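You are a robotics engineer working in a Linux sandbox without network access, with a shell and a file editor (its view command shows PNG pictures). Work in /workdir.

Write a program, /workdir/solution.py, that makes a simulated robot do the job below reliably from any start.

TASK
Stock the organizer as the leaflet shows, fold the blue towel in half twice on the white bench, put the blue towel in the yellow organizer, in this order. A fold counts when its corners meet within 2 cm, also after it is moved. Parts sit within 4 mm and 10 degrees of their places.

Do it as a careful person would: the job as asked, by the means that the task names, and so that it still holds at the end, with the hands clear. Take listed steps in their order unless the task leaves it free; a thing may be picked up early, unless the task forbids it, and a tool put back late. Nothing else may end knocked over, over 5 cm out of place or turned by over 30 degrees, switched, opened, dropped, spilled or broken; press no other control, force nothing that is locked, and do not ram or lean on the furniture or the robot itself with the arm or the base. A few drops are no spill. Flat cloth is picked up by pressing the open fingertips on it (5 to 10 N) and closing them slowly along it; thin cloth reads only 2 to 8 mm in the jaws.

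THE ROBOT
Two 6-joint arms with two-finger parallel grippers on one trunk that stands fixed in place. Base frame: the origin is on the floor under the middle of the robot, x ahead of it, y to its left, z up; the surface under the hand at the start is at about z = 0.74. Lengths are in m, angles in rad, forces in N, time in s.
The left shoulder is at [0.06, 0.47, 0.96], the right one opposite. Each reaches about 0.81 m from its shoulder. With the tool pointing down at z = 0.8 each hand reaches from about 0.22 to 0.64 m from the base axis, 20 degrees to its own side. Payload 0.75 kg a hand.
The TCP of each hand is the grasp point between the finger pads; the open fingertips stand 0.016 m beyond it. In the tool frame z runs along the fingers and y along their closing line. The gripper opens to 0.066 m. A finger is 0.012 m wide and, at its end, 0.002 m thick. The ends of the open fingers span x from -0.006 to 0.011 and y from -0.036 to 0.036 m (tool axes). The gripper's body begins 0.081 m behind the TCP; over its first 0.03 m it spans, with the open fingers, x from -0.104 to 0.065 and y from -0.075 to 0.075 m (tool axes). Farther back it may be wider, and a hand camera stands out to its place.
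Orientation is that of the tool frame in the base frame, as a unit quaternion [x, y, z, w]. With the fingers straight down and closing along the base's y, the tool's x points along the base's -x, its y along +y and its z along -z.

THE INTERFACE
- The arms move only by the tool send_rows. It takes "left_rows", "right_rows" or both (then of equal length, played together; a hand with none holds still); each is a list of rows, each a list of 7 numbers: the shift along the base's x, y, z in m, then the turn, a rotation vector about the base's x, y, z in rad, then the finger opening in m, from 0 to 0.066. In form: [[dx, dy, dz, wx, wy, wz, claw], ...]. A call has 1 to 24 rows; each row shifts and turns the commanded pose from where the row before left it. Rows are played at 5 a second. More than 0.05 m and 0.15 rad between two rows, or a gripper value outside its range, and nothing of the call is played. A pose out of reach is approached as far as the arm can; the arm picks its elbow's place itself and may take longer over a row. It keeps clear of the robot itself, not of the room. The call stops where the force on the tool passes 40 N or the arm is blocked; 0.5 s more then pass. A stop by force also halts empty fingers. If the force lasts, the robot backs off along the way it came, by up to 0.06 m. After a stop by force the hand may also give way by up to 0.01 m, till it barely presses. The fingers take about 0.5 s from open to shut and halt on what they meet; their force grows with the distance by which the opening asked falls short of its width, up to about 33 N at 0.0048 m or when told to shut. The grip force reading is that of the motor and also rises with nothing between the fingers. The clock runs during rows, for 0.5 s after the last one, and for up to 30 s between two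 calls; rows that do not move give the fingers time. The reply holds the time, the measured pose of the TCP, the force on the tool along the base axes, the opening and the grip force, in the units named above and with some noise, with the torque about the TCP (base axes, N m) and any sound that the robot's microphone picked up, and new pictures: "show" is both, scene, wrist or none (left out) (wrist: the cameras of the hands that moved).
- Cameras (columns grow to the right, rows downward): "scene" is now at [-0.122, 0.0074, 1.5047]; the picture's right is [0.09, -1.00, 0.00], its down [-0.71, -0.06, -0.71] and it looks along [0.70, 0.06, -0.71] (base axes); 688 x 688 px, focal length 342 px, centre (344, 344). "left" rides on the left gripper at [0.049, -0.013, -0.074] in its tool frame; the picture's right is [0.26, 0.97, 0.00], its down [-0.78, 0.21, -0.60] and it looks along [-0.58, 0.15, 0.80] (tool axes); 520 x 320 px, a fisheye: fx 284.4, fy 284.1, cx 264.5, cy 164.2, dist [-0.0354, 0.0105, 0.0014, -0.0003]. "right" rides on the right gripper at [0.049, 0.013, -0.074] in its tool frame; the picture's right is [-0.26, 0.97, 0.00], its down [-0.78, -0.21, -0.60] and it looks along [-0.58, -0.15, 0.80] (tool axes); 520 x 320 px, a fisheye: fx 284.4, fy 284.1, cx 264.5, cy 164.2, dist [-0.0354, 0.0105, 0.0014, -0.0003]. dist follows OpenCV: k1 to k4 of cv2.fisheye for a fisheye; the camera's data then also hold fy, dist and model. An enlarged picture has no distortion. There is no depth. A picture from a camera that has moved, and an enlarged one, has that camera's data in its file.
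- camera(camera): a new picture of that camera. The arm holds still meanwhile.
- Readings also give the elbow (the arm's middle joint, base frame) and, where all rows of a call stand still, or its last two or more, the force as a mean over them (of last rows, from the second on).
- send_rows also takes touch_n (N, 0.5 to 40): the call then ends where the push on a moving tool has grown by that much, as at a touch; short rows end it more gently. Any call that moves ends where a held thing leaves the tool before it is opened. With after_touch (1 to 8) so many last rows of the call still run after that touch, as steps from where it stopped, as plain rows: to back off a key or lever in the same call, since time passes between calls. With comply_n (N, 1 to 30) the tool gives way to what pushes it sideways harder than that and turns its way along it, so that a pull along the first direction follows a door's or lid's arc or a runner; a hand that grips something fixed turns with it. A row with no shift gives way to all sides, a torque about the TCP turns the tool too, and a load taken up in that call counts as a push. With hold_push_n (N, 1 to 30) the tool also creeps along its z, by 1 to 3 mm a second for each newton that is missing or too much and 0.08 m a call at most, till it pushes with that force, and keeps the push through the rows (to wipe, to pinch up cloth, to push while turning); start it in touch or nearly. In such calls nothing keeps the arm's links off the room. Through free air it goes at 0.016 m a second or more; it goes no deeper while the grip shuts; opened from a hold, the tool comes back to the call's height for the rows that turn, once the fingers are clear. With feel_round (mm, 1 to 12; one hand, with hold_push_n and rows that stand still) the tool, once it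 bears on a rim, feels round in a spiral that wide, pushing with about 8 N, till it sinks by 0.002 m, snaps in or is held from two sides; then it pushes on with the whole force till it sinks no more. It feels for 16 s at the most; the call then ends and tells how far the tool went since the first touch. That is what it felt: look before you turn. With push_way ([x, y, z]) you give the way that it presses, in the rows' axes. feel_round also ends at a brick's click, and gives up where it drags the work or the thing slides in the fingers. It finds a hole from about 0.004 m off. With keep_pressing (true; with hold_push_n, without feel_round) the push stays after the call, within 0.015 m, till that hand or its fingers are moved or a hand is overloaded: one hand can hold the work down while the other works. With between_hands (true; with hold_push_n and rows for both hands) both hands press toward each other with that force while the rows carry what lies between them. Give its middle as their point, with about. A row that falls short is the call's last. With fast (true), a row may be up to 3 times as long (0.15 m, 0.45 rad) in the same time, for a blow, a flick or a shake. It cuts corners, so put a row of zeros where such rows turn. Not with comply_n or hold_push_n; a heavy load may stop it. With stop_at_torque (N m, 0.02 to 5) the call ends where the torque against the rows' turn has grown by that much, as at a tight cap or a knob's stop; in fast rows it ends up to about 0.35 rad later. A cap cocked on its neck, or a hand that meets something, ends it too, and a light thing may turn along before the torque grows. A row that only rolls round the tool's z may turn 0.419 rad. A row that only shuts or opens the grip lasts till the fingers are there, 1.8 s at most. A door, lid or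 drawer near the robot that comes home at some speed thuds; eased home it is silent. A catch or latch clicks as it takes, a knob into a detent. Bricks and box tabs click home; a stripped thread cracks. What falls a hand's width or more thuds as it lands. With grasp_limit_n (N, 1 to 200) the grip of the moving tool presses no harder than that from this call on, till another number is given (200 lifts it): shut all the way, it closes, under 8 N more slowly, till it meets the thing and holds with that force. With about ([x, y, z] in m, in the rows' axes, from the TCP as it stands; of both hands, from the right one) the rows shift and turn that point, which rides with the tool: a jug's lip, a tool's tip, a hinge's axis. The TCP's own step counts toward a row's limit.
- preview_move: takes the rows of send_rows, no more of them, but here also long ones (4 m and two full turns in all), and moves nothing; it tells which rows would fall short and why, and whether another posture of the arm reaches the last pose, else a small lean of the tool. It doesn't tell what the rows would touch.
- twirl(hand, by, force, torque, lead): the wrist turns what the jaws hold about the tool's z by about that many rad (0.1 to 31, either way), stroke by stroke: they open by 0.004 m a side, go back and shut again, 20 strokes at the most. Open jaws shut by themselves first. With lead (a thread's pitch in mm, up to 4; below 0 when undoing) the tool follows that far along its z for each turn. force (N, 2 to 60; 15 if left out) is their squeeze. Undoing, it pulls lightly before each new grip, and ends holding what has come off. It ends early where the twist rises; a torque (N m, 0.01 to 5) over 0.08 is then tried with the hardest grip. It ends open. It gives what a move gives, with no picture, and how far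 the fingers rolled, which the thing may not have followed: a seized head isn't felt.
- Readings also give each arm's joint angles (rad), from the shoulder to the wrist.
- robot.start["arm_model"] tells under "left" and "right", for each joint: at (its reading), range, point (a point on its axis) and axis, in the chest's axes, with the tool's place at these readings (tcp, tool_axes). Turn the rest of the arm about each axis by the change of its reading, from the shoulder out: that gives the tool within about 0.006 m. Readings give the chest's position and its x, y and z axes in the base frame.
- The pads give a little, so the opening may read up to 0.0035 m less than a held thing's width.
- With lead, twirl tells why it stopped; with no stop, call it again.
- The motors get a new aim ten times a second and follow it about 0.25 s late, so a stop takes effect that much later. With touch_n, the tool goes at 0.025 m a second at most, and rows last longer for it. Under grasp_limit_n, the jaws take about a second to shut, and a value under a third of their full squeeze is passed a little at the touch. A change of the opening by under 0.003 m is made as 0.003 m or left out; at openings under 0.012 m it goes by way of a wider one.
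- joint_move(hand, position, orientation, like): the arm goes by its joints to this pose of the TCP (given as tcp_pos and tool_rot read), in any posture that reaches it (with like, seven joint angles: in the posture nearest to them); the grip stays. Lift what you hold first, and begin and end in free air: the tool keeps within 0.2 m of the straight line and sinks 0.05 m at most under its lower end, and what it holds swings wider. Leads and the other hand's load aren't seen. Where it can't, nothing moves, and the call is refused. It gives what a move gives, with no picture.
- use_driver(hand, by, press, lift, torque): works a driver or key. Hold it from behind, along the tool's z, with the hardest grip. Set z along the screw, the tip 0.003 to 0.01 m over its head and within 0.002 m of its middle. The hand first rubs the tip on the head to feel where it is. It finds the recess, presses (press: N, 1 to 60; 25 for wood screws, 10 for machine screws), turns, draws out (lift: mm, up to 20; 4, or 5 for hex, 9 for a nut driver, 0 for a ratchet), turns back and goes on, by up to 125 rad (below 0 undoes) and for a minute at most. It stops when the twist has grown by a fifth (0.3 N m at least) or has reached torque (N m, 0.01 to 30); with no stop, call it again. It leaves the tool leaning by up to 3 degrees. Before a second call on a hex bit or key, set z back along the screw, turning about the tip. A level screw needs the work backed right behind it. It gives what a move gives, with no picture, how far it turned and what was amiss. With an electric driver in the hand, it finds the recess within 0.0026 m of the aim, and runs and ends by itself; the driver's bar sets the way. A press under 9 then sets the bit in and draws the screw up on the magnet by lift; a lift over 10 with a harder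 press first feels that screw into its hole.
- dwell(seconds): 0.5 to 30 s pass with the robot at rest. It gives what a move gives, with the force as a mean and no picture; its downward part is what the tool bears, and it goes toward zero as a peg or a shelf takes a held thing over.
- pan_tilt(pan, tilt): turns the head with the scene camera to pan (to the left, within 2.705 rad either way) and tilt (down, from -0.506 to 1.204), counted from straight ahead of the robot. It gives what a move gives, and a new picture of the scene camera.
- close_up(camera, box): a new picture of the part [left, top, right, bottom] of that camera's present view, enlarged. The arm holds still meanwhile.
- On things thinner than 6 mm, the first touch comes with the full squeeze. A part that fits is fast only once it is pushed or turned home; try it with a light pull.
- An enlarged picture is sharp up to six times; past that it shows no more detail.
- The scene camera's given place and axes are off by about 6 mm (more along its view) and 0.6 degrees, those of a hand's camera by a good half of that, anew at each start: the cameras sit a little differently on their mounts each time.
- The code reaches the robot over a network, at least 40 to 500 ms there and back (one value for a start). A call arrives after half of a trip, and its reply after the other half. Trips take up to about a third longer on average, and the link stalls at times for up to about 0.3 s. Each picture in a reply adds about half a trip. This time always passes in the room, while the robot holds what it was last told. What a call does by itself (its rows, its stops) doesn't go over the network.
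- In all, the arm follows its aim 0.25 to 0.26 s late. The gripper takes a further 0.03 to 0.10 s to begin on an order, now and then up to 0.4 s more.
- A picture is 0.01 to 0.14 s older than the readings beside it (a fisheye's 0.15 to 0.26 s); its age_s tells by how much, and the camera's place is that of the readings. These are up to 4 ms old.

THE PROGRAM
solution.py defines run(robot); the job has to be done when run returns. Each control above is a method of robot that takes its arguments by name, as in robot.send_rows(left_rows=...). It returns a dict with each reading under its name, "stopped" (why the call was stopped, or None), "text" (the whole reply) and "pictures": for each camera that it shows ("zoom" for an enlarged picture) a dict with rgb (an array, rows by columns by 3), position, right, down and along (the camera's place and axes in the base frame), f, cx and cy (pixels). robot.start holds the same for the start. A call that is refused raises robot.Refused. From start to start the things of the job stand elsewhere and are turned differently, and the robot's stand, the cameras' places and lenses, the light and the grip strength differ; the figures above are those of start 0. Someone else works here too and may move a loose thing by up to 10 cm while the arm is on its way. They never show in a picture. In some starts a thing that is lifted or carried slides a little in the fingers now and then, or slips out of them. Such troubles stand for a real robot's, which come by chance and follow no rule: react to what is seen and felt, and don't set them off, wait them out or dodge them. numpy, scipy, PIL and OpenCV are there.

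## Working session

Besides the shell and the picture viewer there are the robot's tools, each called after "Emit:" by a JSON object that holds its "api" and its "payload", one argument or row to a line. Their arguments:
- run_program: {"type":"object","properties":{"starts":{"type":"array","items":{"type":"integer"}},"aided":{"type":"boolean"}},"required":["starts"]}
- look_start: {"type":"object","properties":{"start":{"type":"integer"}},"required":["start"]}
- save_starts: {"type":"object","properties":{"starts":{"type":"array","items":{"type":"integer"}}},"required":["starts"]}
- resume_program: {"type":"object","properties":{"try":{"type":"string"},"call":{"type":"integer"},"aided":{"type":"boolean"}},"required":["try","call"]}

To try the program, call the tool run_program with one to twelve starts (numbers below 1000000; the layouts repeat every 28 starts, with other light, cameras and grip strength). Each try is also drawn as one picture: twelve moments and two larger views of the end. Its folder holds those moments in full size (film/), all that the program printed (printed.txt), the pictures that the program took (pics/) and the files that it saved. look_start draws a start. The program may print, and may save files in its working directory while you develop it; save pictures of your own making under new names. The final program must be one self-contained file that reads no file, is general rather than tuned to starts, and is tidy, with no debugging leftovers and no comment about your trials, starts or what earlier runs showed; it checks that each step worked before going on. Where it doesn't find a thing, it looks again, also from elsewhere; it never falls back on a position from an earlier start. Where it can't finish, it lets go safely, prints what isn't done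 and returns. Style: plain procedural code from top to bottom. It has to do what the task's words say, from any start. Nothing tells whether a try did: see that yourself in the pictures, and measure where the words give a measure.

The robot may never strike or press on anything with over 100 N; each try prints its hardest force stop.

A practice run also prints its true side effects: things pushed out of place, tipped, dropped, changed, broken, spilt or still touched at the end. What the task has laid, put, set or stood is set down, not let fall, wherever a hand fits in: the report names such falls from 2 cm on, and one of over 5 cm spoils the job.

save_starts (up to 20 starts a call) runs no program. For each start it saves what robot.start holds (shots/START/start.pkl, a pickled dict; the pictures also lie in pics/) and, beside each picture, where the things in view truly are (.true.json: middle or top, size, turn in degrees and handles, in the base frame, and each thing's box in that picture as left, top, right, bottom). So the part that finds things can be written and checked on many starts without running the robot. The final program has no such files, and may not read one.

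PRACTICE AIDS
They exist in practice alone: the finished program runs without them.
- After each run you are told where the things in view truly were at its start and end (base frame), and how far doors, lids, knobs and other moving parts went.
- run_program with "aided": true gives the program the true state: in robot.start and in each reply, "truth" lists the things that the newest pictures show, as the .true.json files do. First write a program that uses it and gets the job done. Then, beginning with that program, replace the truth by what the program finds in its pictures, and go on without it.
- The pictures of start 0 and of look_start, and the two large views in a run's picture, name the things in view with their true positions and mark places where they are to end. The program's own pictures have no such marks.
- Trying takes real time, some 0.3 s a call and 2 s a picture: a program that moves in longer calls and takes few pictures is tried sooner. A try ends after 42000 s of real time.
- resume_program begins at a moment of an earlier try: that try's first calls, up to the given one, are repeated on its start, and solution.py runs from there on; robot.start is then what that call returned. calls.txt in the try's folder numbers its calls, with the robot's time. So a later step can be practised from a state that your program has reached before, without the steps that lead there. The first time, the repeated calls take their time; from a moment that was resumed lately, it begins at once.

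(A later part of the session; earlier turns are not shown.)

```bash
cd /workdir; cat dev/p5_towel.py
```

```text
# ---------------------------------------------------------------- seeing the towel

CLOTH = BENCH + 0.002
SIDES = np.array([0.297, 0.333])
# Where the towel is, where grips on it have failed, toward which heading its corners lie while it is folded,
# and how often it was handled: in all, and by pulls and by pairs of corners since these last helped.
TOWEL = {'middle': np.array([0.5, 0.3]), 'missed': [], 'loose': None, 'steps': 0, 'pulls': 0, 'pairs': 0}


def is_blue(rgb):
    colour = cv2.GaussianBlur(rgb.astype(np.float32), (0, 0), 0.7)
    return (colour[..., 2] > 1.25 * colour[..., 0] + 4) & (colour[..., 2] > 1.05 * colour[..., 1])


def area_of(outline):
    return cross(outline, np.roll(outline, -1, 0)).sum() / 2


def centre_of(outline):
    ahead = np.roll(outline, -1, 0)
    return cross(outline, ahead) @ (outline + ahead) / (6 * area_of(outline))


def towel_outline(camera):
    """The outline of the towel on the bench, counterclockwise in steps of 2 mm."""
    grid = level_grid((0.55, 0.2), 0.68, 0.001, CLOTH)[260:-300]
    blue = is_blue(sample(camera, grid)) & (grid[..., :2] @ TOP['inward'][1] > TOP['edges'][1])
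    blue = cv2.morphologyEx(blue.astype(np.uint8), cv2.MORPH_CLOSE, np.ones((3, 3)))
    contours = cv2.findContours(blue, cv2.RETR_EXTERNAL, cv2.CHAIN_APPROX_NONE)[0]
    contour = max(contours, key=cv2.contourArea, default=None)
    if contour is None or cv2.contourArea(contour) < 4000:
        return None
    points = grid[contour[:, 0, 1], contour[:, 0, 0], :2]
    points = (np.roll(points, 1, 0) + points + np.roll(points, -1, 0)) / 3
    if area_of(points) < 0:
        points = points[::-1]
    along = np.r_[0, np.cumsum(norm(np.diff(points, axis=0)))]
    return np.column_stack([np.interp(np.arange(0, along[-1], 0.002), along, points[:, k]) for k in (0, 1)])


def outline_corners(outline):
    """The points of the outline that can be taken between the fingers, with how much each is like a true corner."""
    ahead, behind = np.roll(outline, -14, 0) - outline, np.roll(outline, 14, 0) - outline
    angles = np.arctan2(cross(ahead, behind), (ahead * behind).sum(1)) % (2 * np.pi)
    found = []
    for index in np.argsort(angles):
        if angles[index] > 2.45:
            break
        if any(norm(outline[index] - other['point']) < 0.04 for other in found):
            continue
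        straight = []
        for way in (1, -1):
            side = outline[(index + way * np.arange(2, 160)) % len(outline)]
            lengths = [n for n in range(8, 158, 6) if np.abs(cross(side[:n] - side[0], unit(side[n] - side[0]))).max() < 0.004]
            straight.append(0.002 * max(lengths, default=4))
        square = np.exp(-((angles[index] - np.pi / 2) / 0.6) ** 2)
        found.append({'point': outline[index], 'inward': unit(unit(ahead[index]) + unit(behind[index])),
                      'angle': angles[index], 'straight': straight,
                      'quality': square * (0.4 + 0.3 * sum(min(length / 0.15, 1) for length in straight))})
    return found


def edge_length(pair):
    return norm(pair['left']['point'] - pair['right']['point'])


def frame_of(pair):
    """The ways along the edge between two corners, from right to left, and away from the robot."""
    along = unit(pair['left']['point'] - pair['right']['point'])
    return along, np.array([along[1], -along[0]])


def box_of(outline):
    """The smallest box round an outline: its middle, its long and short side and the long one's heading."""
    middle, (a, b), angle = cv2.minAreaRect(outline.astype(np.float32))
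    return np.array(middle), max(a, b), min(a, b), np.radians(angle) + np.pi / 2 * (b > a)


def fit_sides(outline):
    """Where the outline's four sides meet, counterclockwise from near right, how much of each corner is missing, and how crooked the sides are."""
    middle, _, _, angle = box_of(outline)
    turn = rot_z(wrap(4 * angle) / 4)[:2, :2]
    local = (outline - middle) @ turn
    room, lines, crooked = np.abs(local).max(0) - np.abs(local), [], 0
    for axis, sign in ((0, -1), (1, -1), (0, 1), (1, 1)):
        points = local[(sign * local[:, axis] > 0) & (room[:, axis] < 0.06) & (room[:, 1 - axis] > 0.035)]
        if len(points) < 20:
            return None, np.full(4, np.inf), np.inf
        slope, offset = np.polyfit(points[:, 1 - axis], points[:, axis], 1)
        crooked = max(crooked, np.abs(points[:, axis] - slope * points[:, 1 - axis] - offset).max())
        lines.append(np.r_[np.roll([1, -slope], axis), -offset])
    meets = np.cross(lines, np.roll(lines, -1, 0))
    corners = middle + meets[:, :2] / meets[:, 2:] @ turn.T
    return corners, cKDTree(outline).query(corners)[0], crooked


def side_lengths(corners):
    """The lengths of the near, right, far and left side."""
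    return norm(corners - np.roll(corners, 1, 0))


def look_at_towel(robot):
    """The towel's outline in the scene camera's view."""
    stand_aside(robot)
    middle = at(TOWEL['middle'], CLOTH)
    for half in (0.25, 0.36, 0.6, 0.3):
        camera = scene_zoom(robot, middle, half)
        outline = towel_outline(camera)
        if outline is not None:
            middle = at(centre_of(outline), CLOTH)
            pixels = project(camera, np.column_stack([outline, np.full(len(outline), CLOTH)]))
            if pixels.min() > 4 and (pixels.max(0) < np.subtract(camera['rgb'].shape[1::-1], 5)).all():
                TOWEL['middle'] = middle[:2]
                TOWEL['camera'] = camera  #dev
                learn_offset(outline)  #dev
                return outline
    raise GiveUp('the towel is not to be seen')


def corner_in(camera, corner, within=0.025):
    """Where a camera shows this corner, or None."""
    grid = level_grid(corner['point'], within + 0.007, 0.0005, CLOTH)
    blue = cv2.morphologyEx(is_blue(sample(camera, grid)).astype(np.uint8), cv2.MORPH_OPEN, np.ones((3, 3)))
    shifts = grid[blue > 0, :2] - corner['point']
    if len(shifts) < 200:
        return None
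    depth = shifts @ corner['inward'] + 0.3 * np.abs(cross(shifts, corner['inward']))
    shift = shifts[depth < depth.min() + 0.001].mean(0)
    return corner['point'] + shift if norm(shift) < within else None


def edge_in(camera, point, front, level=CLOTH):
    """How far beyond a point a camera shows the towel's edge that faces this heading. Or None."""
    steps = np.stack(np.meshgrid(np.arange(0.025, -0.025, -0.0005), np.arange(-0.025, 0.025, 0.001)), -1)
    blue = is_blue(sample(camera, on_organizer(steps, level, np.r_[point, front])))
    rows = blue.any(1) & ~blue[:, 0]
    return np.percentile(steps[0, np.argmax(blue[rows], 1), 0], 70) if rows.sum() > 15 else None


def stack_spread(camera, corner, inward, level):
    """How far apart a camera shows the layers at a corner of the folded towel, along its two sides:
    from the steps in the outline, and from the dark lines that edges draw on the layers under them."""
    steps = np.stack(np.meshgrid(*[np.arange(-0.03, 0.07, 0.0005)] * 2, indexing='ij'), -1)
    patch = sample(camera, on_organizer(steps, level, np.r_[corner, inward - np.pi / 4]))
    blue = cv2.morphologyEx(is_blue(patch).astype(np.uint8), cv2.MORPH_CLOSE, np.ones((5, 5)))
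    if blue.mean() < 0.1:
        return np.full(2, np.inf)
    rim = max(cv2.findContours(blue, cv2.RETR_EXTERNAL, cv2.CHAIN_APPROX_NONE)[0], key=cv2.contourArea)[:, 0, ::-1].astype(float)
    rim = sum(np.roll(rim if area_of(rim) > 0 else rim[::-1], shift, 0) for shift in (-1, 0, 1)) / 3
    ahead, behind = unit(np.roll(rim, -7, 0) - rim), unit(np.roll(rim, 7, 0) - rim)
    found = rim[(cross(ahead, behind) > 0) & ((ahead * behind).sum(1) > -0.77) & (rim.max(1) < 190)]
    if not len(found):
        return np.full(2, np.inf)
    grey, inmost = cv2.GaussianBlur(patch.sum(2).astype(np.float32), (0, 0), 0.8), found.max(0)
    for axis, shape in enumerate(((1, 9), (9, 1))):
        dark = cv2.blur(cv2.morphologyEx(grey, cv2.MORPH_BLACKHAT, np.ones(shape)) / grey.clip(1), shape)
        dark = np.moveaxis((dark > 0.08) & (blue > 0), axis, 0)[min(int(found[:, axis].max()) + 16, 190):][:50]
        inmost[1 - axis] = max(inmost[1 - axis], np.median((dark * np.arange(len(blue))).max(1)))
    return 0.0005 * (inmost - found.min(0))


def spread_at(robot, corners, k, level=CLOTH):
    """How far apart the layers lie at one of the four corners, along the side that follows it and the one before it."""
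    inward = bearing(unit(corners[[(k + 1) % 4, k - 1]] - corners[k]).sum(0))
    camera = scene_zoom(robot, at(corners[k] + 0.028 * heading(inward), level), 0.075)
    dump(camera, 'stack'); log('   stack', k, stack_spread(camera, corners[k], inward, level).round(3))
    return stack_spread(camera, corners[k], inward, level)


# ---------------------------------------------------------------- handling cloth

BODY_RIMS = np.array([np.add(middle, np.multiply(half, (x, y, 1))) for middle, half in BODY for x in (-1, 1)
                      for y in np.linspace(-1, 1, int(half[1] / 0.012) + 1)])


def leaning(hand, point, axes, toward, angles, tip=None):
    """The poses with the fingertips at a point that lean further by these angles toward a heading, and which of them are possible."""
    axes = rot_z(toward) @ rot_y(-angles) @ rot_z(-toward) @ axes
    positions = point - np.einsum('nij,nj->ni', axes, low_tip(axes) if tip is None else tip + 0 * axes[:, 0])
    fine = reaches(hand, positions, axes) & reaches(hand, positions - 0.008 * UP, axes)
    return positions, axes, fine & (sunk(TOP['heights'], BODY_RIMS, positions, axes) < -0.006)


def reaching(hand, point, yaw, lean=0, pitch=0, toward=None, most=1.2, tip=None):
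    """The pose with the fingertips at a point that leans so much, or more or less toward a heading as the reach asks for. Or None."""
    toward = bearing(point - SHOULDER[hand]) if toward is None else toward
    more = np.arange(-max(lean, 0), most, 0.02)
    positions, axes, fine = leaning(hand, point, rot_y(pitch) @ tool(yaw, lean), toward, more, tip)
    best = np.argmin(np.abs(more) + 25 * strain(hand, positions, axes) + 10 * ~fine)
    return (positions[best], axes[best]) if fine.any() else None


def level_tips(hand, point, yaw, lean=0, most=0.8):
    """As reaching, with both fingertips at the same height."""
    outward = heading(yaw) @ (point - SHOULDER[hand])[:2] > 0
    return reaching(hand, point, yaw, lean, 0, yaw if outward else yaw + np.pi, most - lean if outward else min(most, 0.5))


def effort(hand, pose):
    return np.arccos(min(-pose[1][2, 2], 1)) + 15 * strain(hand, *pose)


def rolled(pose, yaw, angle):
    """The pose turned about its fingertips so that the finger to the left of the heading yaw stands higher."""
    axes = rot(angle * at(heading(yaw), 0)) @ pose[1]
    return pose[0] + (pose[1] - axes) @ low_tip(axes), axes


def tips(hand):
    return point_of(hand, ARM[hand]['tip'])


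def holds_cloth(hand):
    return 'tip' in ARM[hand] and ARM[hand]['width'] > 0.0008


def follow_on(robot, paths, **options):
    """Follows the paths to their ends, also where the joints' friction is read as a force and stops the call."""
    count, done = max(map(len, paths.values())), 0
    paths = {hand: [tcp(hand)] + path + path[-1:] * (count - len(path)) for hand, path in paths.items()}
    for _ in range(3):
        reply = follow(robot, {hand: path[done + 1:] for hand, path in paths.items()}, **options)
        if not reply['stopped']:
            break
        done = min(np.argmin(sum(norm([pose[0] for pose in path] - tcp(hand)[0]) for hand, path in paths.items())), count - 1)
    return reply


def hover(robot, grips, show='wrist'):
    """Brings each hand's open fingertips over the pose of its grip. Returns the hands' cameras."""
    paths = {}
    for hand, grip in grips.items():
        (position, axes), path = grip['pose'], [tcp(hand)]
        if norm((path[0][0] - position)[:2]) > 0.05:
            path += line(hand, path[-1], (at(position, 0.89) - 0.03 * axes[:, 2] * [1, 1, 0], axes), 0.048)
        paths[hand] = path[1:] + line(hand, path[-1], (position + 0.035 * UP, axes), 0.048)
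        ARM[hand]['grip'] = grip['opening']
    if not show:
        return follow_on(robot, paths)
    pictures = follow_on(robot, {hand: path + path[-1:] * 3 for hand, path in paths.items()}, show=show)['pictures']
    return {hand: hand_camera(pictures[hand], hand, ARM[hand]['read'], ARM[hand]['error']) if hand in pictures
            else hand_view(robot, hand) for hand in grips}


def press_down(robot, grips, within=None):
    """Sets the fingertips down from just over their poses, making up for where the joints' friction leaves them."""
    poses = {hand: grip['pose'] for hand, grip in grips.items()}
    follow(robot, {hand: line(hand, tcp(hand), (position + (0.005 if within else 0.01) * UP, axes), 0.02) for hand, (position, axes) in poses.items()})
    for hand, (position, axes) in poses.items() if within else ():
        log('    over', mm(tcp(hand)[0] - position))
        aim(robot, hand, low_tip(axes), position + axes @ low_tip(axes), within)
        log('    aimed', mm(tcp(hand)[0] + tcp(hand)[1] @ low_tip(axes) - position - axes @ low_tip(axes)))
    depths = {hand: np.interp(norm(tcp(hand)[0] - SHOULDER[hand]), [0.35, 0.55], [0.004, 0.007]) for hand in grips}
    if within:
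        follow(robot, {hand: [(at(tcp(hand)[0], position[2] - depths[hand] / 2), tcp(hand)[1])] for hand, (position, _) in poses.items()})
    else:
        follow(robot, {hand: line(hand, tcp(hand), (position - at(0.5 * (tcp(hand)[0] - position), depths[hand]), axes), 0.007)
                       for hand, (position, axes) in poses.items()})
    for hand, grip in grips.items():
        ARM[hand].update(tip=low_tip(grip['pose'][1]), yaw=grip['yaw'], lean=grip.get('lean', 0), pitch=0, inner=grip.get('inner', 0))
    log('    down', *[(mm(tips(hand) - p - a @ low_tip(a)), mm(turn_between(a, tcp(hand)[1]))) for hand, (p, a) in poses.items()])


def bear_down(robot, grips, push):
    """Builds up the push under the fingertips and makes up for how the soft arms bend under it, so that both fingers bear alike."""
    for turns, ahead in enumerate((push, 0, 0, 0, 0)):
        commands, slants = {}, []
        for hand, grip in grips.items():
            (position, axes), outward = tcp(hand), at(unit((tcp(hand)[0] - SHOULDER[hand])[:2]), 0)
            slants.append(axes[2, 1] - grip['pose'][1][2, 1])
            turn = 0.002 * ahead * np.cross(UP, outward) + 1.3 * slants[-1] * np.cross(UP, axes[:, 1])
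            commands[hand] = [(-0.0008 * share * ahead * outward, rot(share * turn) @ DOWN) for share in (0, 0.3, 0.6, 1, 1)]
        log('    bear', *[(mm(tips(hand) - grip['pose'][0] - grip['pose'][1] @ ARM[hand]['tip']), mm(slant), int(ARM[hand]['force'][2])) for slant, (hand, grip) in zip(slants, grips.items())])
        if turns > 1 and np.abs(slants).max() < 0.004:
            break
        send(robot, commands, {hand: [ARM[hand]['grip']] * 4 for hand in grips}, hold_push_n=push, push_way=[0, 0, -1])
< truncated lines 279-455 >
..."""Sets the held corners down where they are and lets go, stroking those that are held by their tips outward."""
    for _ in range(2):
        if max(abs(tips(hand)[2] - CLOTH - 0.004) for hand in hands) > 0.003:
            lead_cloth(robot, {hand: [[*tips(hand)[:2], CLOTH + 0.004, ARM[hand]['yaw']]] for hand in hands}, 0.012)
    send(robot, {hand: [ARM[hand]['read']] * 2 for hand in hands}, {hand: [0.012 if ARM[hand]['inner'] else 0.05] for hand in hands})
    ends = {hand: tips(hand)[:2] - 0.019 * ARM[hand]['inner'] * heading(ARM[hand]['yaw'] + np.pi / 2) for hand in hands if ARM[hand]['inner']}
    if ends:
        lead_cloth(robot, {hand: [[*end, CLOTH + z, ARM[hand]['yaw']] for z in (0.003, -0.003)] for hand, end in ends.items()}, 0.007)
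    leave_cloth(robot, hands)


def shove(robot, point, end, turn, level=CLOTH):
    """Presses the open fingertips on the towel and slides and turns it with them. Tells whether a hand reaches."""
    shares = np.linspace(0, 1, int(max(norm(end - point) / 0.02, abs(turn) / 0.1)) + 2)

    def path(hand, yaw, shares):
        return [level_tips(hand, at(point + share * (end - point), level), yaw + share * turn) for share in shares]

    options = []
    for hand in ARM:
        for yaw in bearing((point + end) / 2 - SHOULDER[hand][:2]) - turn / 2 + np.linspace(-1.2, 1.2, 9):
            poses = path(hand, yaw, np.linspace(0, 1, 7))
            if all(pose is not None for pose in poses):
                options.append((max(effort(hand, pose) for pose in poses), hand, yaw))
    if not options:
        return False
    _, hand, yaw = min(options)
    poses = [pose for pose in path(hand, yaw, shares) if pose is not None]
    grips = {hand: {'pose': (poses[0][0] + 0.002 * UP, poses[0][1]), 'yaw': yaw, 'opening': OPEN}}
    hover(robot, grips)
    press_down(robot, grips)
    lower = min(tips(hand)[2] - level - 0.002, 0.01) * UP
    follow(robot, {hand: [(position + lower, axes) for position, axes in poses[:1] + poses]}, hold_push_n=14, push_way=[0, 0, -1])
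    log('   shoved', hand, mm(tcp(hand)[0] - poses[-1][0]), mm(turn_between(poses[-1][1], tcp(hand)[1])), ARM[hand]['force'])
    leave_cloth(robot, [hand])
    TOWEL['middle'] = end
    return True


def hands_gap(left, right):
    points = gripper_points(0.03)[::3]
    return cKDTree(left[0] + points @ left[1].T).query(right[0] + points @ right[1].T)[0].min()


def wheel(robot, middle, axis, half, place, turn):
    """Presses a hand on each end of the towel, so far from its middle along the heading axis,
    and slides and turns it with both, keeping it taut. Tells whether they reach."""
    def path(hand, yaw, count):
        return [reaching(hand, at(middle + share * (place - middle) + SIDE[hand] * (half + min(0.03 * share, 0.007)) * heading(axis + share * turn),
                                  CLOTH), yaw + share * turn, most=0.9) for share in np.linspace(0, 1, count)]

    options = {hand: [(yaw, path(hand, yaw, 6)) for yaw in axis + np.arange(-4, 4) * np.pi / 4] for hand in ARM}
    options = {hand: [(yaw, poses) for yaw, poses in found if None not in poses and abs(yaw_of(hand, poses[-1]) - yaw_of(hand, poses[0]) - turn) < 1]
               for hand, found in options.items()}
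    choices = [(min(min(map(hands_gap, left, right)), 0.06) - 0.01 * max(effort('left', pose) for pose in left)
                - 0.01 * max(effort('right', pose) for pose in right) - 0.002 * (abs(yaw_of('left', left[0])) + abs(yaw_of('right', right[0]) - 1)), a, b)
               for a, left in options['left'] for b, right in options['right'] if min(map(hands_gap, left, right)) > 0.025]
    if not choices:
        return False
    yaws = dict(zip(ARM, max(choices)[1:]))
    paths = {hand: path(hand, yaw, int(max(norm(place - middle) / 0.02, abs(turn) / 0.1)) + 4) for hand, yaw in yaws.items()}
    log('   wheel', max(choices), axis, turn)
    grips = {hand: {'pose': (poses[0][0] + 0.002 * UP, poses[0][1]), 'yaw': yaws[hand], 'opening': 0} for hand, poses in paths.items()}
    hover(robot, grips, None)
    press_down(robot, grips)
    follow(robot, {hand: [(position + min(tips(hand)[2] - CLOTH - 0.002, 0.01) * UP, axes) for position, axes in poses[:1] * 2 + poses]
                   for hand, poses in paths.items()}, hold_push_n=8, push_way=[0, 0, -1])
    log('   wheeled', *[(mm(tcp(hand)[0] - paths[hand][-1][0]), ARM[hand]['force']) for hand in ARM])
    leave_cloth(robot, list(ARM))
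    TOWEL['middle'] = place
    return True


# ---------------------------------------------------------------- spreading the towel

def room_at(points):
    """How far points are inside the free part of the bench."""
    return np.min([bench_margin(points), organizer_gap(points), leaflet_gap(points)], axis=0)


def worth_trying(outline):
    """The outline's corners other than the ends of a fold, those counting less where a grip has failed."""
    return [dict(corner, quality=corner['quality'] * 0.2 ** sum(norm(corner['point'] - point) < 0.03 for point in TOWEL['missed']))
            for corner in outline_corners(outline) if TOWEL['loose'] is None or corner['inward'] @ heading(TOWEL['loose']) < -0.4]


def turn_for(pair):
    return wrap(np.pi / 2 - bearing(pair['left']['point'] - pair['right']['point']))


def best_pair(outline):
    """The two corners, one for each hand, that most likely are the ends of one edge. Returns that likelihood too."""
    corners, best = worth_trying(outline), (0, None)
    for pair in ({'right': right, 'left': left} for right in corners for left in corners if left is not right):
        edge, turn = bearing(pair['left']['point'] - pair['right']['point']), turn_for(pair)
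        angles = np.array([wrap(edge - bearing(pair['right']['inward'])), wrap(bearing(pair['left']['inward']) - edge - np.pi)])
        square = np.exp(-np.sum(((angles * np.sign(angles.sum()) - np.pi / 4) / 0.55) ** 2))
        score = (np.sqrt(pair['left']['quality'] * pair['right']['quality']) * (0.25 + 0.75 * square) * (1 - 0.1 * abs(turn))
                 * ramp(edge_length(pair), 0.18, 0.27) * ramp(edge_length(pair), 0.36, 0.34)
                 * np.prod([ramp(norm(pair[hand]['point'] - SHOULDER[hand][:2]), 0.95, 0.58) for hand in ARM]))
        if score > best[0] and abs(turn) < 1.9 and all(can_take(hand, pair[hand], turn) for hand in ARM):
            best = (score, pair)
    return best


def corner_again(robot, corner):
    """The corner as it lies now that the towel may have been shifted."""
    outline = towel_outline(scene_zoom(robot, at(corner['point'], CLOTH), 0.25))
    alike = [other for other in (outline_corners(outline) if outline is not None else [])
             if other['inward'] @ corner['inward'] > 0.7 and norm(other['point'] - corner['point']) < 0.07]
    return min(alike, key=lambda other: norm(other['point'] - corner['point']), default=corner)


def take_anywhere(robot, outline, take):
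    """Takes the towel with one hand, by its best corner if one can be reached."""
    corners = sorted(worth_trying(outline), key=lambda corner: -corner['quality'])
    for hand in ARM:
        for corner in corners:
            if corner['quality'] > 0.1 and can_take(hand, corner, 0):
                return take(robot, hand, corner, 0)
    inside = outline[::10] + 0.03 * unit(centre_of(outline) - outline[::10])
    for hand in ARM:
        for point in inside[np.argsort(-room_at(inside))]:
            yaw = bearing(point - SHOULDER[hand][:2])
            pose = level_tips(hand, at(point, CLOTH + 0.003), yaw)
            if (pose is not None and (room_at(point) > 0.02 or beyond_tray(point) < -0.04)
                    and all(norm(point - missed) > 0.03 for missed in TOWEL['missed'])):
                grips = {hand: {'pose': pose, 'yaw': yaw, 'opening': OPEN, 'drift': (0, 0)}}
                hover(robot, grips)
                TOWEL['missed'].append(point)
                return close_on_cloth(robot, grips, step=0.013)
    if not TOWEL['missed']:
        raise GiveUp('the towel lies out of reach')
    TOWEL['missed'].clear()


def take_end(robot, hand, way, turn):
    """Takes the corner of the towel that lies farthest along a way, while the other hand holds on."""
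    outline = look_at_towel(robot)
    corners = [corner for corner in outline_corners(outline) if corner['point'] @ way > (outline @ way).max() - 0.04 and can_take(hand, corner, turn)]
    corner = max(corners, key=lambda corner: corner['point'] @ way + 0.05 * corner['quality'], default=None)
    snap('end', corner and [(corner['point'] + 0.05 * np.array(way), corner['point'])] or [])
    return corner is not None and take_corner(robot, hand, corner, turn)


def fold_corner():
    """Where the towel's near right corner is to lie for folding."""
    x = max(TOP['edges'][0] + 0.04, 0.3)
    return np.array([x, max(organizer_corners()[:, 1].max() + 0.04, np.interp(x, [0.3, 0.4], [0.01, -0.04]))])


def hang_out(robot, hand):
    """Lifts the towel by one hand till it hangs free, which leaves a true corner lowest, and lays that end out toward the other hand.
    Tells whether the hand still holds it."""
    start, yaw = tips(hand), ARM[hand]['yaw']
    x, y = fold_corner() + [0.08, 0.08 - 0.03 * SIDE[hand]]
    end = -0.5 * SIDE[hand] + np.clip(yaw + 0.5 * SIDE[hand], -1.2, 1.2)
    ARM[hand].update(lean=0, pitch=0)
    stand_aside(robot)
    lead_cloth(robot, {hand: [[*start[:2], max(start[2], BENCH + 0.12), yaw], [max(start[0], x), max(start[1], y - 0.1), BENCH + 0.35, end],
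                              [x, y, BENCH + 0.46, end]]}, 0.04)
    robot.dwell(seconds=1)
    TOWEL['middle'] = np.array([x + 0.05, y + 0.1 * SIDE[hand]])
    return lead_cloth(robot, {hand: [[x, y + SIDE[hand] * out, BENCH + z, end] for out, z in ((0.045, 0.39), (0.17, 0.24), (0.2, 0.2))]})


def span():
    return norm(tips('left') - tips('right'))


def lead_edge(robot, stations, width, y, step=0.03):
    """Carries the edge held by both hands through stations (x, z over the bench), square to the robot, so wide and about y."""
    edge = tips('left') - tips('right')
    start = np.r_[(tips('left') + tips('right')) / 2, norm(edge[:2]), wrap(bearing(edge) - np.pi / 2)]
    goals = np.array([[x, y, BENCH + z, width, 0] for x, z in stations])
    states = np.vstack([np.linspace(start, goals[0], 7)[1:], goals[1:]])
    return lead_cloth(robot, {hand: [[*(state[:2] + SIDE[hand] * state[3] / 2 * heading(state[4] + np.pi / 2)), state[2],
                                      ARM[hand]['yaw'] + state[4] - start[4]] for state in states] for hand in ARM}, step)


def hang_taut(robot):
    """Lifts the towel by both hands and parts them till it holds them back. Tells whether they still hold it."""
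    def part(step):
        before = span()
        lead_cloth(robot, {'left': [[*(tips('left') + [0, step, 0]), ARM['left']['yaw']]]}, 0.008)
        return span() - before

    (near, right), width = fold_corner(), np.clip(span() - 0.01, 0.2, 0.29)
    level = max(BENCH + 0.08, *(tips(hand)[2] for hand in ARM))
    if (lead_cloth(robot, {hand: [[*tips(hand)[:2], level, ARM[hand]['yaw']]] for hand in ARM})
            and lead_edge(robot, [(near, 0.33)], width, right + 0.012 + width / 2, 0.04)):
        while span() < 0.38 and part(0.015) > 0.009:
            pass
        part(-0.008)
    log('   taut', mm(span()), [ARM[hand]['width'] for hand in ARM], *[nearest_true(tips(hand)) for hand in ARM])
    return all(map(holds_cloth, ARM))


def near_edge(y):
    return (TOP['edges'][0] - TOP['inward'][0, 1] * y) / TOP['inward'][0, 0]


def lay_over_edge(robot, hang, width, y, beyond, pitch=0):
    """Lowers the end of what hangs so long from the hands in front of the bench, if there is a gap, and draws it onto the bench
    till the hands are so far beyond its edge. So it comes to lie smooth, with nothing tucked under. With the left fingers
    pitched back, the layers between them bend less and stay even. Tells whether both hands still hold it."""
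    edge = max(near_edge(y), 0.25)
    x, rest = (max(edge - 0.055, 0.215), hang - 0.06) if near_edge(y) > 0.228 else (0.24, hang + 0.01)
    end = min(edge + beyond, 0.045 + np.sqrt(0.73 ** 2 - (y - width / 2 + 0.47) ** 2))
    lead_edge(robot, [(x + 0.04, max(hang + 0.005, rest)), (x - 0.005, max(hang + 0.005, rest))], width, y)
    if pitch:
        lead_cloth(robot, {'left': [[*tips('left'), ARM['left']['yaw'], ARM['left']['lean'], pitch]]})
    note(robot.dwell(seconds=0.6))
    lead_edge(robot, [(x, rest)], width, y, 0.02)
    TOWEL['middle'] = np.array([end - hang / 2, y])
    return lead_edge(robot, [(edge + 0.25 * rest, 0.82 * rest), (min(edge + 0.68 * rest, end - 0.06), 0.45 * rest + 0.01),
                             (min(edge + rest, end - 0.04), 0.035), (end - 0.025, 0.016), (end, 0.01)], width, y, 0.025)


def holders(robot):
    """The hands that hold the towel. One that has lost it opens and rises."""
    for hand in ARM:
        if 'tip' in ARM[hand] and not holds_cloth(hand):
            let_go(robot, [hand])
    return list(filter(holds_cloth, ARM))


def spread_towel(robot):
    """Goes from any hold on the towel to the two corners of one edge, and lays it out with them far from the robot.
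    Held by one point, its lowest corner is the opposite one; held by both of these, its lowest corner shares an edge with each."""
    opposite = False
    for _ in range(6):
        hands = holders(robot)
        if hands:
            TOWEL.update(loose=None, missed=[])
        if len(hands) == 1:
            other = 'right' if hands == ['left'] else 'left'
            opposite = hang_out(robot, hands[0]) and take_end(robot, other, (0, SIDE[other]), 0)
        elif hands and hang_taut(robot):
            width, y = span(), fold_corner()[1] + 0.012 + span() / 2
            length = SIDES[int(width < 0.302)]
            if opposite or width > 0.33:
                opposite = False
                if lay_over_edge(robot, 0.25, width, y, 0.29):
                    smooth_out(robot, ['left'])
                    take_end(robot, 'left', (-1, 0), -0.8)
            elif lay_over_edge(robot, length - 0.01, width, y, length + 0.012):
                for hand in ARM:
                    ARM[hand]['inner'] = abs(ARM[hand]['inner']) * np.sign(heading(ARM[hand]['yaw'] + np.pi / 2) @ [-1, -SIDE[hand]])
                return smooth_out(robot, list(ARM))
    hands = holders(robot)
    if hands:
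        lead_cloth(robot, {hand: [[*(fold_corner() + [0.16, 0.2 + 0.14 * SIDE[hand]]), BENCH + 0.02, ARM[hand]['yaw']]] for hand in hands})
        smooth_out(robot, hands)


def pull_in(robot, outline):
    """Draws a towel that hangs over the bench's near edge farther onto it. Tells whether there was room."""
    middle, way = centre_of(outline), min(room_at(outline[outline[:, 0] > outline[:, 0].mean()] + [0.07, 0]).min() + 0.06, 0.07)
    point = middle + [0.25 * np.ptp(outline[:, 0]), 0]
    return way > 0.02 and any(shove(robot, place, place + [way, 0], 0) for place in (point, middle))
```

```bash
cd /workdir; sed -n 278,456p dev/p5_towel.py
```

```text
        send(robot, commands, {hand: [ARM[hand]['grip']] * 4 for hand in grips}, hold_push_n=push, push_way=[0, 0, -1])


def rub(robot, goals, push, step=0.007):
    """Moves each hand's fingers slowly to an opening while their tips press and drift by a shift."""
    start = {hand: ARM[hand]['grip'] for hand in goals}
    shares = np.linspace(0, 1, int(max(abs(opening - start[hand]) for hand, (opening, _) in goals.items()) / step) + 2)
    for _ in range(3):
        shares = np.r_[shares[0], shares[0], shares, 1]
        reply = send(robot, {hand: [(share * at(drift, 0), DOWN) for share in shares] for hand, (_, drift) in goals.items()},
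                     {hand: start[hand] + (opening - start[hand]) * shares[1:] for hand, (opening, _) in goals.items()},
                     hold_push_n=push, push_way=[0, 0, -1])
        if not reply['stopped']:
            break
        done = min((ARM[hand]['width'] - start[hand]) / (opening - start[hand]) for hand, (opening, _) in goals.items())
        shares = np.unique(np.r_[shares[shares > done], 1])
    for hand, (opening, _) in goals.items():
        ARM[hand]['slack'][1], ARM[hand]['grip'] = 1, opening
    log('    rubbed', *[(mm(tips(hand)), ARM[hand]['width']) for hand in goals])


def raise_tips(robot, hands, height):
    follow_on(robot, {hand: line(hand, tcp(hand), (tcp(hand)[0] + (BENCH + height - tips(hand)[2]) * UP, tcp(hand)[1]), 0.012)
                      for hand in hands})


def leave_cloth(robot, hands):
    """Raises the hands, which open wide once they are off the cloth."""
    level = max(tips(hand)[2] for hand in hands) - BENCH
    if min(ARM[hand]['grip'] for hand in hands) < 0.045:
        raise_tips(robot, hands, level + 0.012)
        send(robot, {hand: [ARM[hand]['read']] * 2 for hand in hands}, {hand: [0.05] for hand in hands})
    raise_tips(robot, hands, level + 0.05)
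    for hand in hands:
        del ARM[hand]['tip']


def let_go(robot, hands, opening=0.03):
    send(robot, {hand: [ARM[hand]['read']] * 3 for hand in hands}, {hand: [0.012, opening] for hand in hands})
    leave_cloth(robot, hands)


def close_on_cloth(robot, grips, push=7, step=0.007):
    """Presses the open fingertips down and closes them slowly. Tells whether all of them hold cloth, and else lets go."""
    press_down(robot, grips)
    rub(robot, {hand: (0, grip['drift']) for hand, grip in grips.items()}, push, step)
    raise_tips(robot, grips, 0.014)
    log('    closed', *[(hand, ARM[hand]['width'], nearest_true(tips(hand))) for hand in grips])
    if all(map(holds_cloth, grips)):
        return True
    let_go(robot, list(grips))
    return False


def gather(robot, grips, push):
    """Pinches up a ridge midway between each hand's fingertips. Shut in one go, they take a lower layer too."""
    press_down(robot, grips, 0.001)
    bear_down(robot, grips, push)
    for _ in range(3):
        t0 = TRUTH['time']  #dev
        reply = send(robot, {hand: [ARM[hand]['read']] * 2 for hand in grips}, {hand: [0] for hand in grips})
        log('    shut %.1f' % (TRUTH['time'] - t0), *[(mm(tips(hand) - grip['pose'][0] - grip['pose'][1] @ ARM[hand]['tip']), ARM[hand]['width'], int(ARM[hand]['force'][2])) for hand, grip in grips.items()])
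        if not reply['stopped']:
            break
    for hand in grips:
        ARM[hand]['slack'][1], ARM[hand]['grip'] = 1, 0
    raise_tips(robot, grips, 0.008)


def gather_twofold(robot, grips, end, way):
    """Pinches up both layers, first at the open side. There the lower one may stay behind, and with it the end
    that lies at this point and faces this way. Tells whether the hands have both layers."""
    gather(robot, {'left': grips['left']}, 19)
    camera = scene_zoom(robot, at(end, CLOTH), 0.08)
    moved = edge_in(camera, end - 0.008 * way, bearing(way))
    log('   seed', gathers(), ARM['left']['width'], moved and mm(moved - 0.008))
    if not holds_cloth('left') or (moved is not None and moved > -0.0015):
        return False
    gather(robot, {'right': grips['right']}, 19)
    return holds_cloth('right')


def grip_yaw(hand, corner, turn, across=False):
    """The yaw for taking a corner that is then turned by so much, closing along its middle line or across it. Or None."""
    point, options = at(corner['point'] + (0.024 if across else 0.008) * corner['inward'], CLOTH), []
    outward = bearing(point - SHOULDER[hand])
    for skew in (0, 0.25, -0.25) + (0.5, -0.5) * across:
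        for half in (0, np.pi):
            yaw = outward + wrap(bearing(corner['inward']) + np.pi / 2 * (not across) + skew + half - outward)
            pose = level_tips(hand, point, yaw, most=0.8 if across else 0.5)
            twist = max(abs(yaw - outward), abs(yaw + turn - outward))
            if pose is not None and twist < 2.6:
                options.append((effort(hand, pose) + abs(skew) + 0.1 * twist, yaw))
    return min(options, default=(0, None))[1]


def can_take(hand, corner, turn):
    free = room_at(corner['point']) > 0.01 and organizer_gap(corner['point']) > 0.035
    return ((free or beyond_tray(corner['point'] + 0.03 * corner['inward']) < -0.025)
            and any(grip_yaw(hand, corner, turn, across) is not None for across in (False, True)))


def nip(robot, hand, corner, turn):
    """Takes a corner by its tip, with one finger on the cloth and the other pressed on the bench just outside it."""
    corner, yaw = dict(corner), grip_yaw(hand, corner, turn)
    if yaw is None:
        return False
    side = np.sign(heading(yaw + np.pi / 2) @ corner['inward'])
    for bite in (0.026, 0.03):
        middle = bite * corner['inward'] - (bite + 0.01) / 2 * side * heading(yaw + np.pi / 2)
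        pose = level_tips(hand, at(corner['point'] + middle, CLOTH), yaw, most=0.56)
        grip = {'pose': pose, 'yaw': yaw, 'opening': bite + 0.01, 'drift': (0, 0)}
        seen = None if pose is None else corner_in(hover(robot, {hand: grip})[hand], corner)
        if seen is None:
            log('   nip: not seen', hand, pose is None)
            break
        log('   nip', hand, 'seen', mm(seen - corner['point']), 'effort %.2f' % effort(hand, pose), nearest_true(at(seen, CLOTH)))
        grip['pose'] = rolled((pose[0] + at(seen - corner['point'], 0), pose[1]), yaw, 0.05 * side)
        grip['inner'] = side
        if close_on_cloth(robot, {hand: grip}, step=0.013):
            return True
        corner['point'] = seen
    return False


def pinch(robot, hand, corner, turn, inset=0.026, opening=OPEN):
    """Takes a corner with a finger on either side of it."""
    yaw = grip_yaw(hand, corner, turn, across=True)
    pose = None if yaw is None else level_tips(hand, at(corner['point'] + inset * corner['inward'], CLOTH), yaw)
    if pose is None:
        return False
    log('   pinch', hand, 'effort %.2f' % effort(hand, pose), nearest_true(at(corner['point'], CLOTH)))
    grip = {'pose': pose, 'yaw': yaw, 'opening': opening, 'drift': (0, 0)}
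    seen = corner_in(hover(robot, {hand: grip})[hand], corner)
    if seen is not None:
        grip['pose'] = pose[0] + at(seen - corner['point'], 0), pose[1]
    return close_on_cloth(robot, {hand: grip}, step=0.01)


def take_corner(robot, hand, corner, turn):
    if nip(robot, hand, corner, turn) or pinch(robot, hand, corner, turn) or pinch(robot, hand, corner, turn, 0.036):
        return True
    TOWEL['missed'].append(corner['point'])
    return False


def take_top_corner(robot, hand, corner, turn):
    """Takes only the uppermost layer at a corner, if it can."""
    return pinch(robot, hand, corner, turn, 0.03, 0.04) or take_corner(robot, hand, corner, turn)


def cloth_path(hand, points):
    """The poses that bring the holding fingertips to these points (x, y, z, yaw, lean, pitch), as far as they reach."""
    path = [tcp(hand)]
    for point in np.array(points):
        outward = bearing(point[:3] - SHOULDER[hand])
        pose = reaching(hand, point[:3], np.clip(point[3], outward - 2.6, outward + 2.6), *point[4:], tip=ARM[hand]['tip'])
        if pose is None: log('    OUT OF REACH', hand, point)  #dev
        path.append(pose or path[-1])
    return path[1:]


def lead_cloth(robot, ways, step=0.03):
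    """Leads the held cloth through each hand's points (x, y, z, yaw and maybe lean and pitch). Tells whether all of them still hold it."""
    starts = {hand: [*tips(hand), ARM[hand]['yaw'], ARM[hand]['lean'], ARM[hand]['pitch']] for hand in ways}
    ways = {hand: np.array([starts[hand]] + [[*point, *starts[hand][len(point):]] for point in way]) for hand, way in ways.items()}
    lengths = np.max([norm(np.diff(way, axis=0) * [1, 1, 1, 0.2, 0.2, 0.2]) for way in ways.values()], axis=0)
    along = np.r_[0, np.cumsum(lengths + 1e-6)]
    shares, paths = np.linspace(0, along[-1], int(along[-1] / step) + 2)[1:], {}
    for hand, way in ways.items():
        paths[hand] = cloth_path(hand, np.column_stack([np.interp(shares, along, column) for column in way.T]))
        ARM[hand]['yaw'], ARM[hand]['lean'], ARM[hand]['pitch'] = way[-1, 3:]
    follow_on(robot, paths)
    return all(map(holds_cloth, ways))


def smooth_out(robot, hands):
    """Sets the held corners down where they are and lets go, stroking those that are held by their tips outward."""
    for _ in range(2):
```

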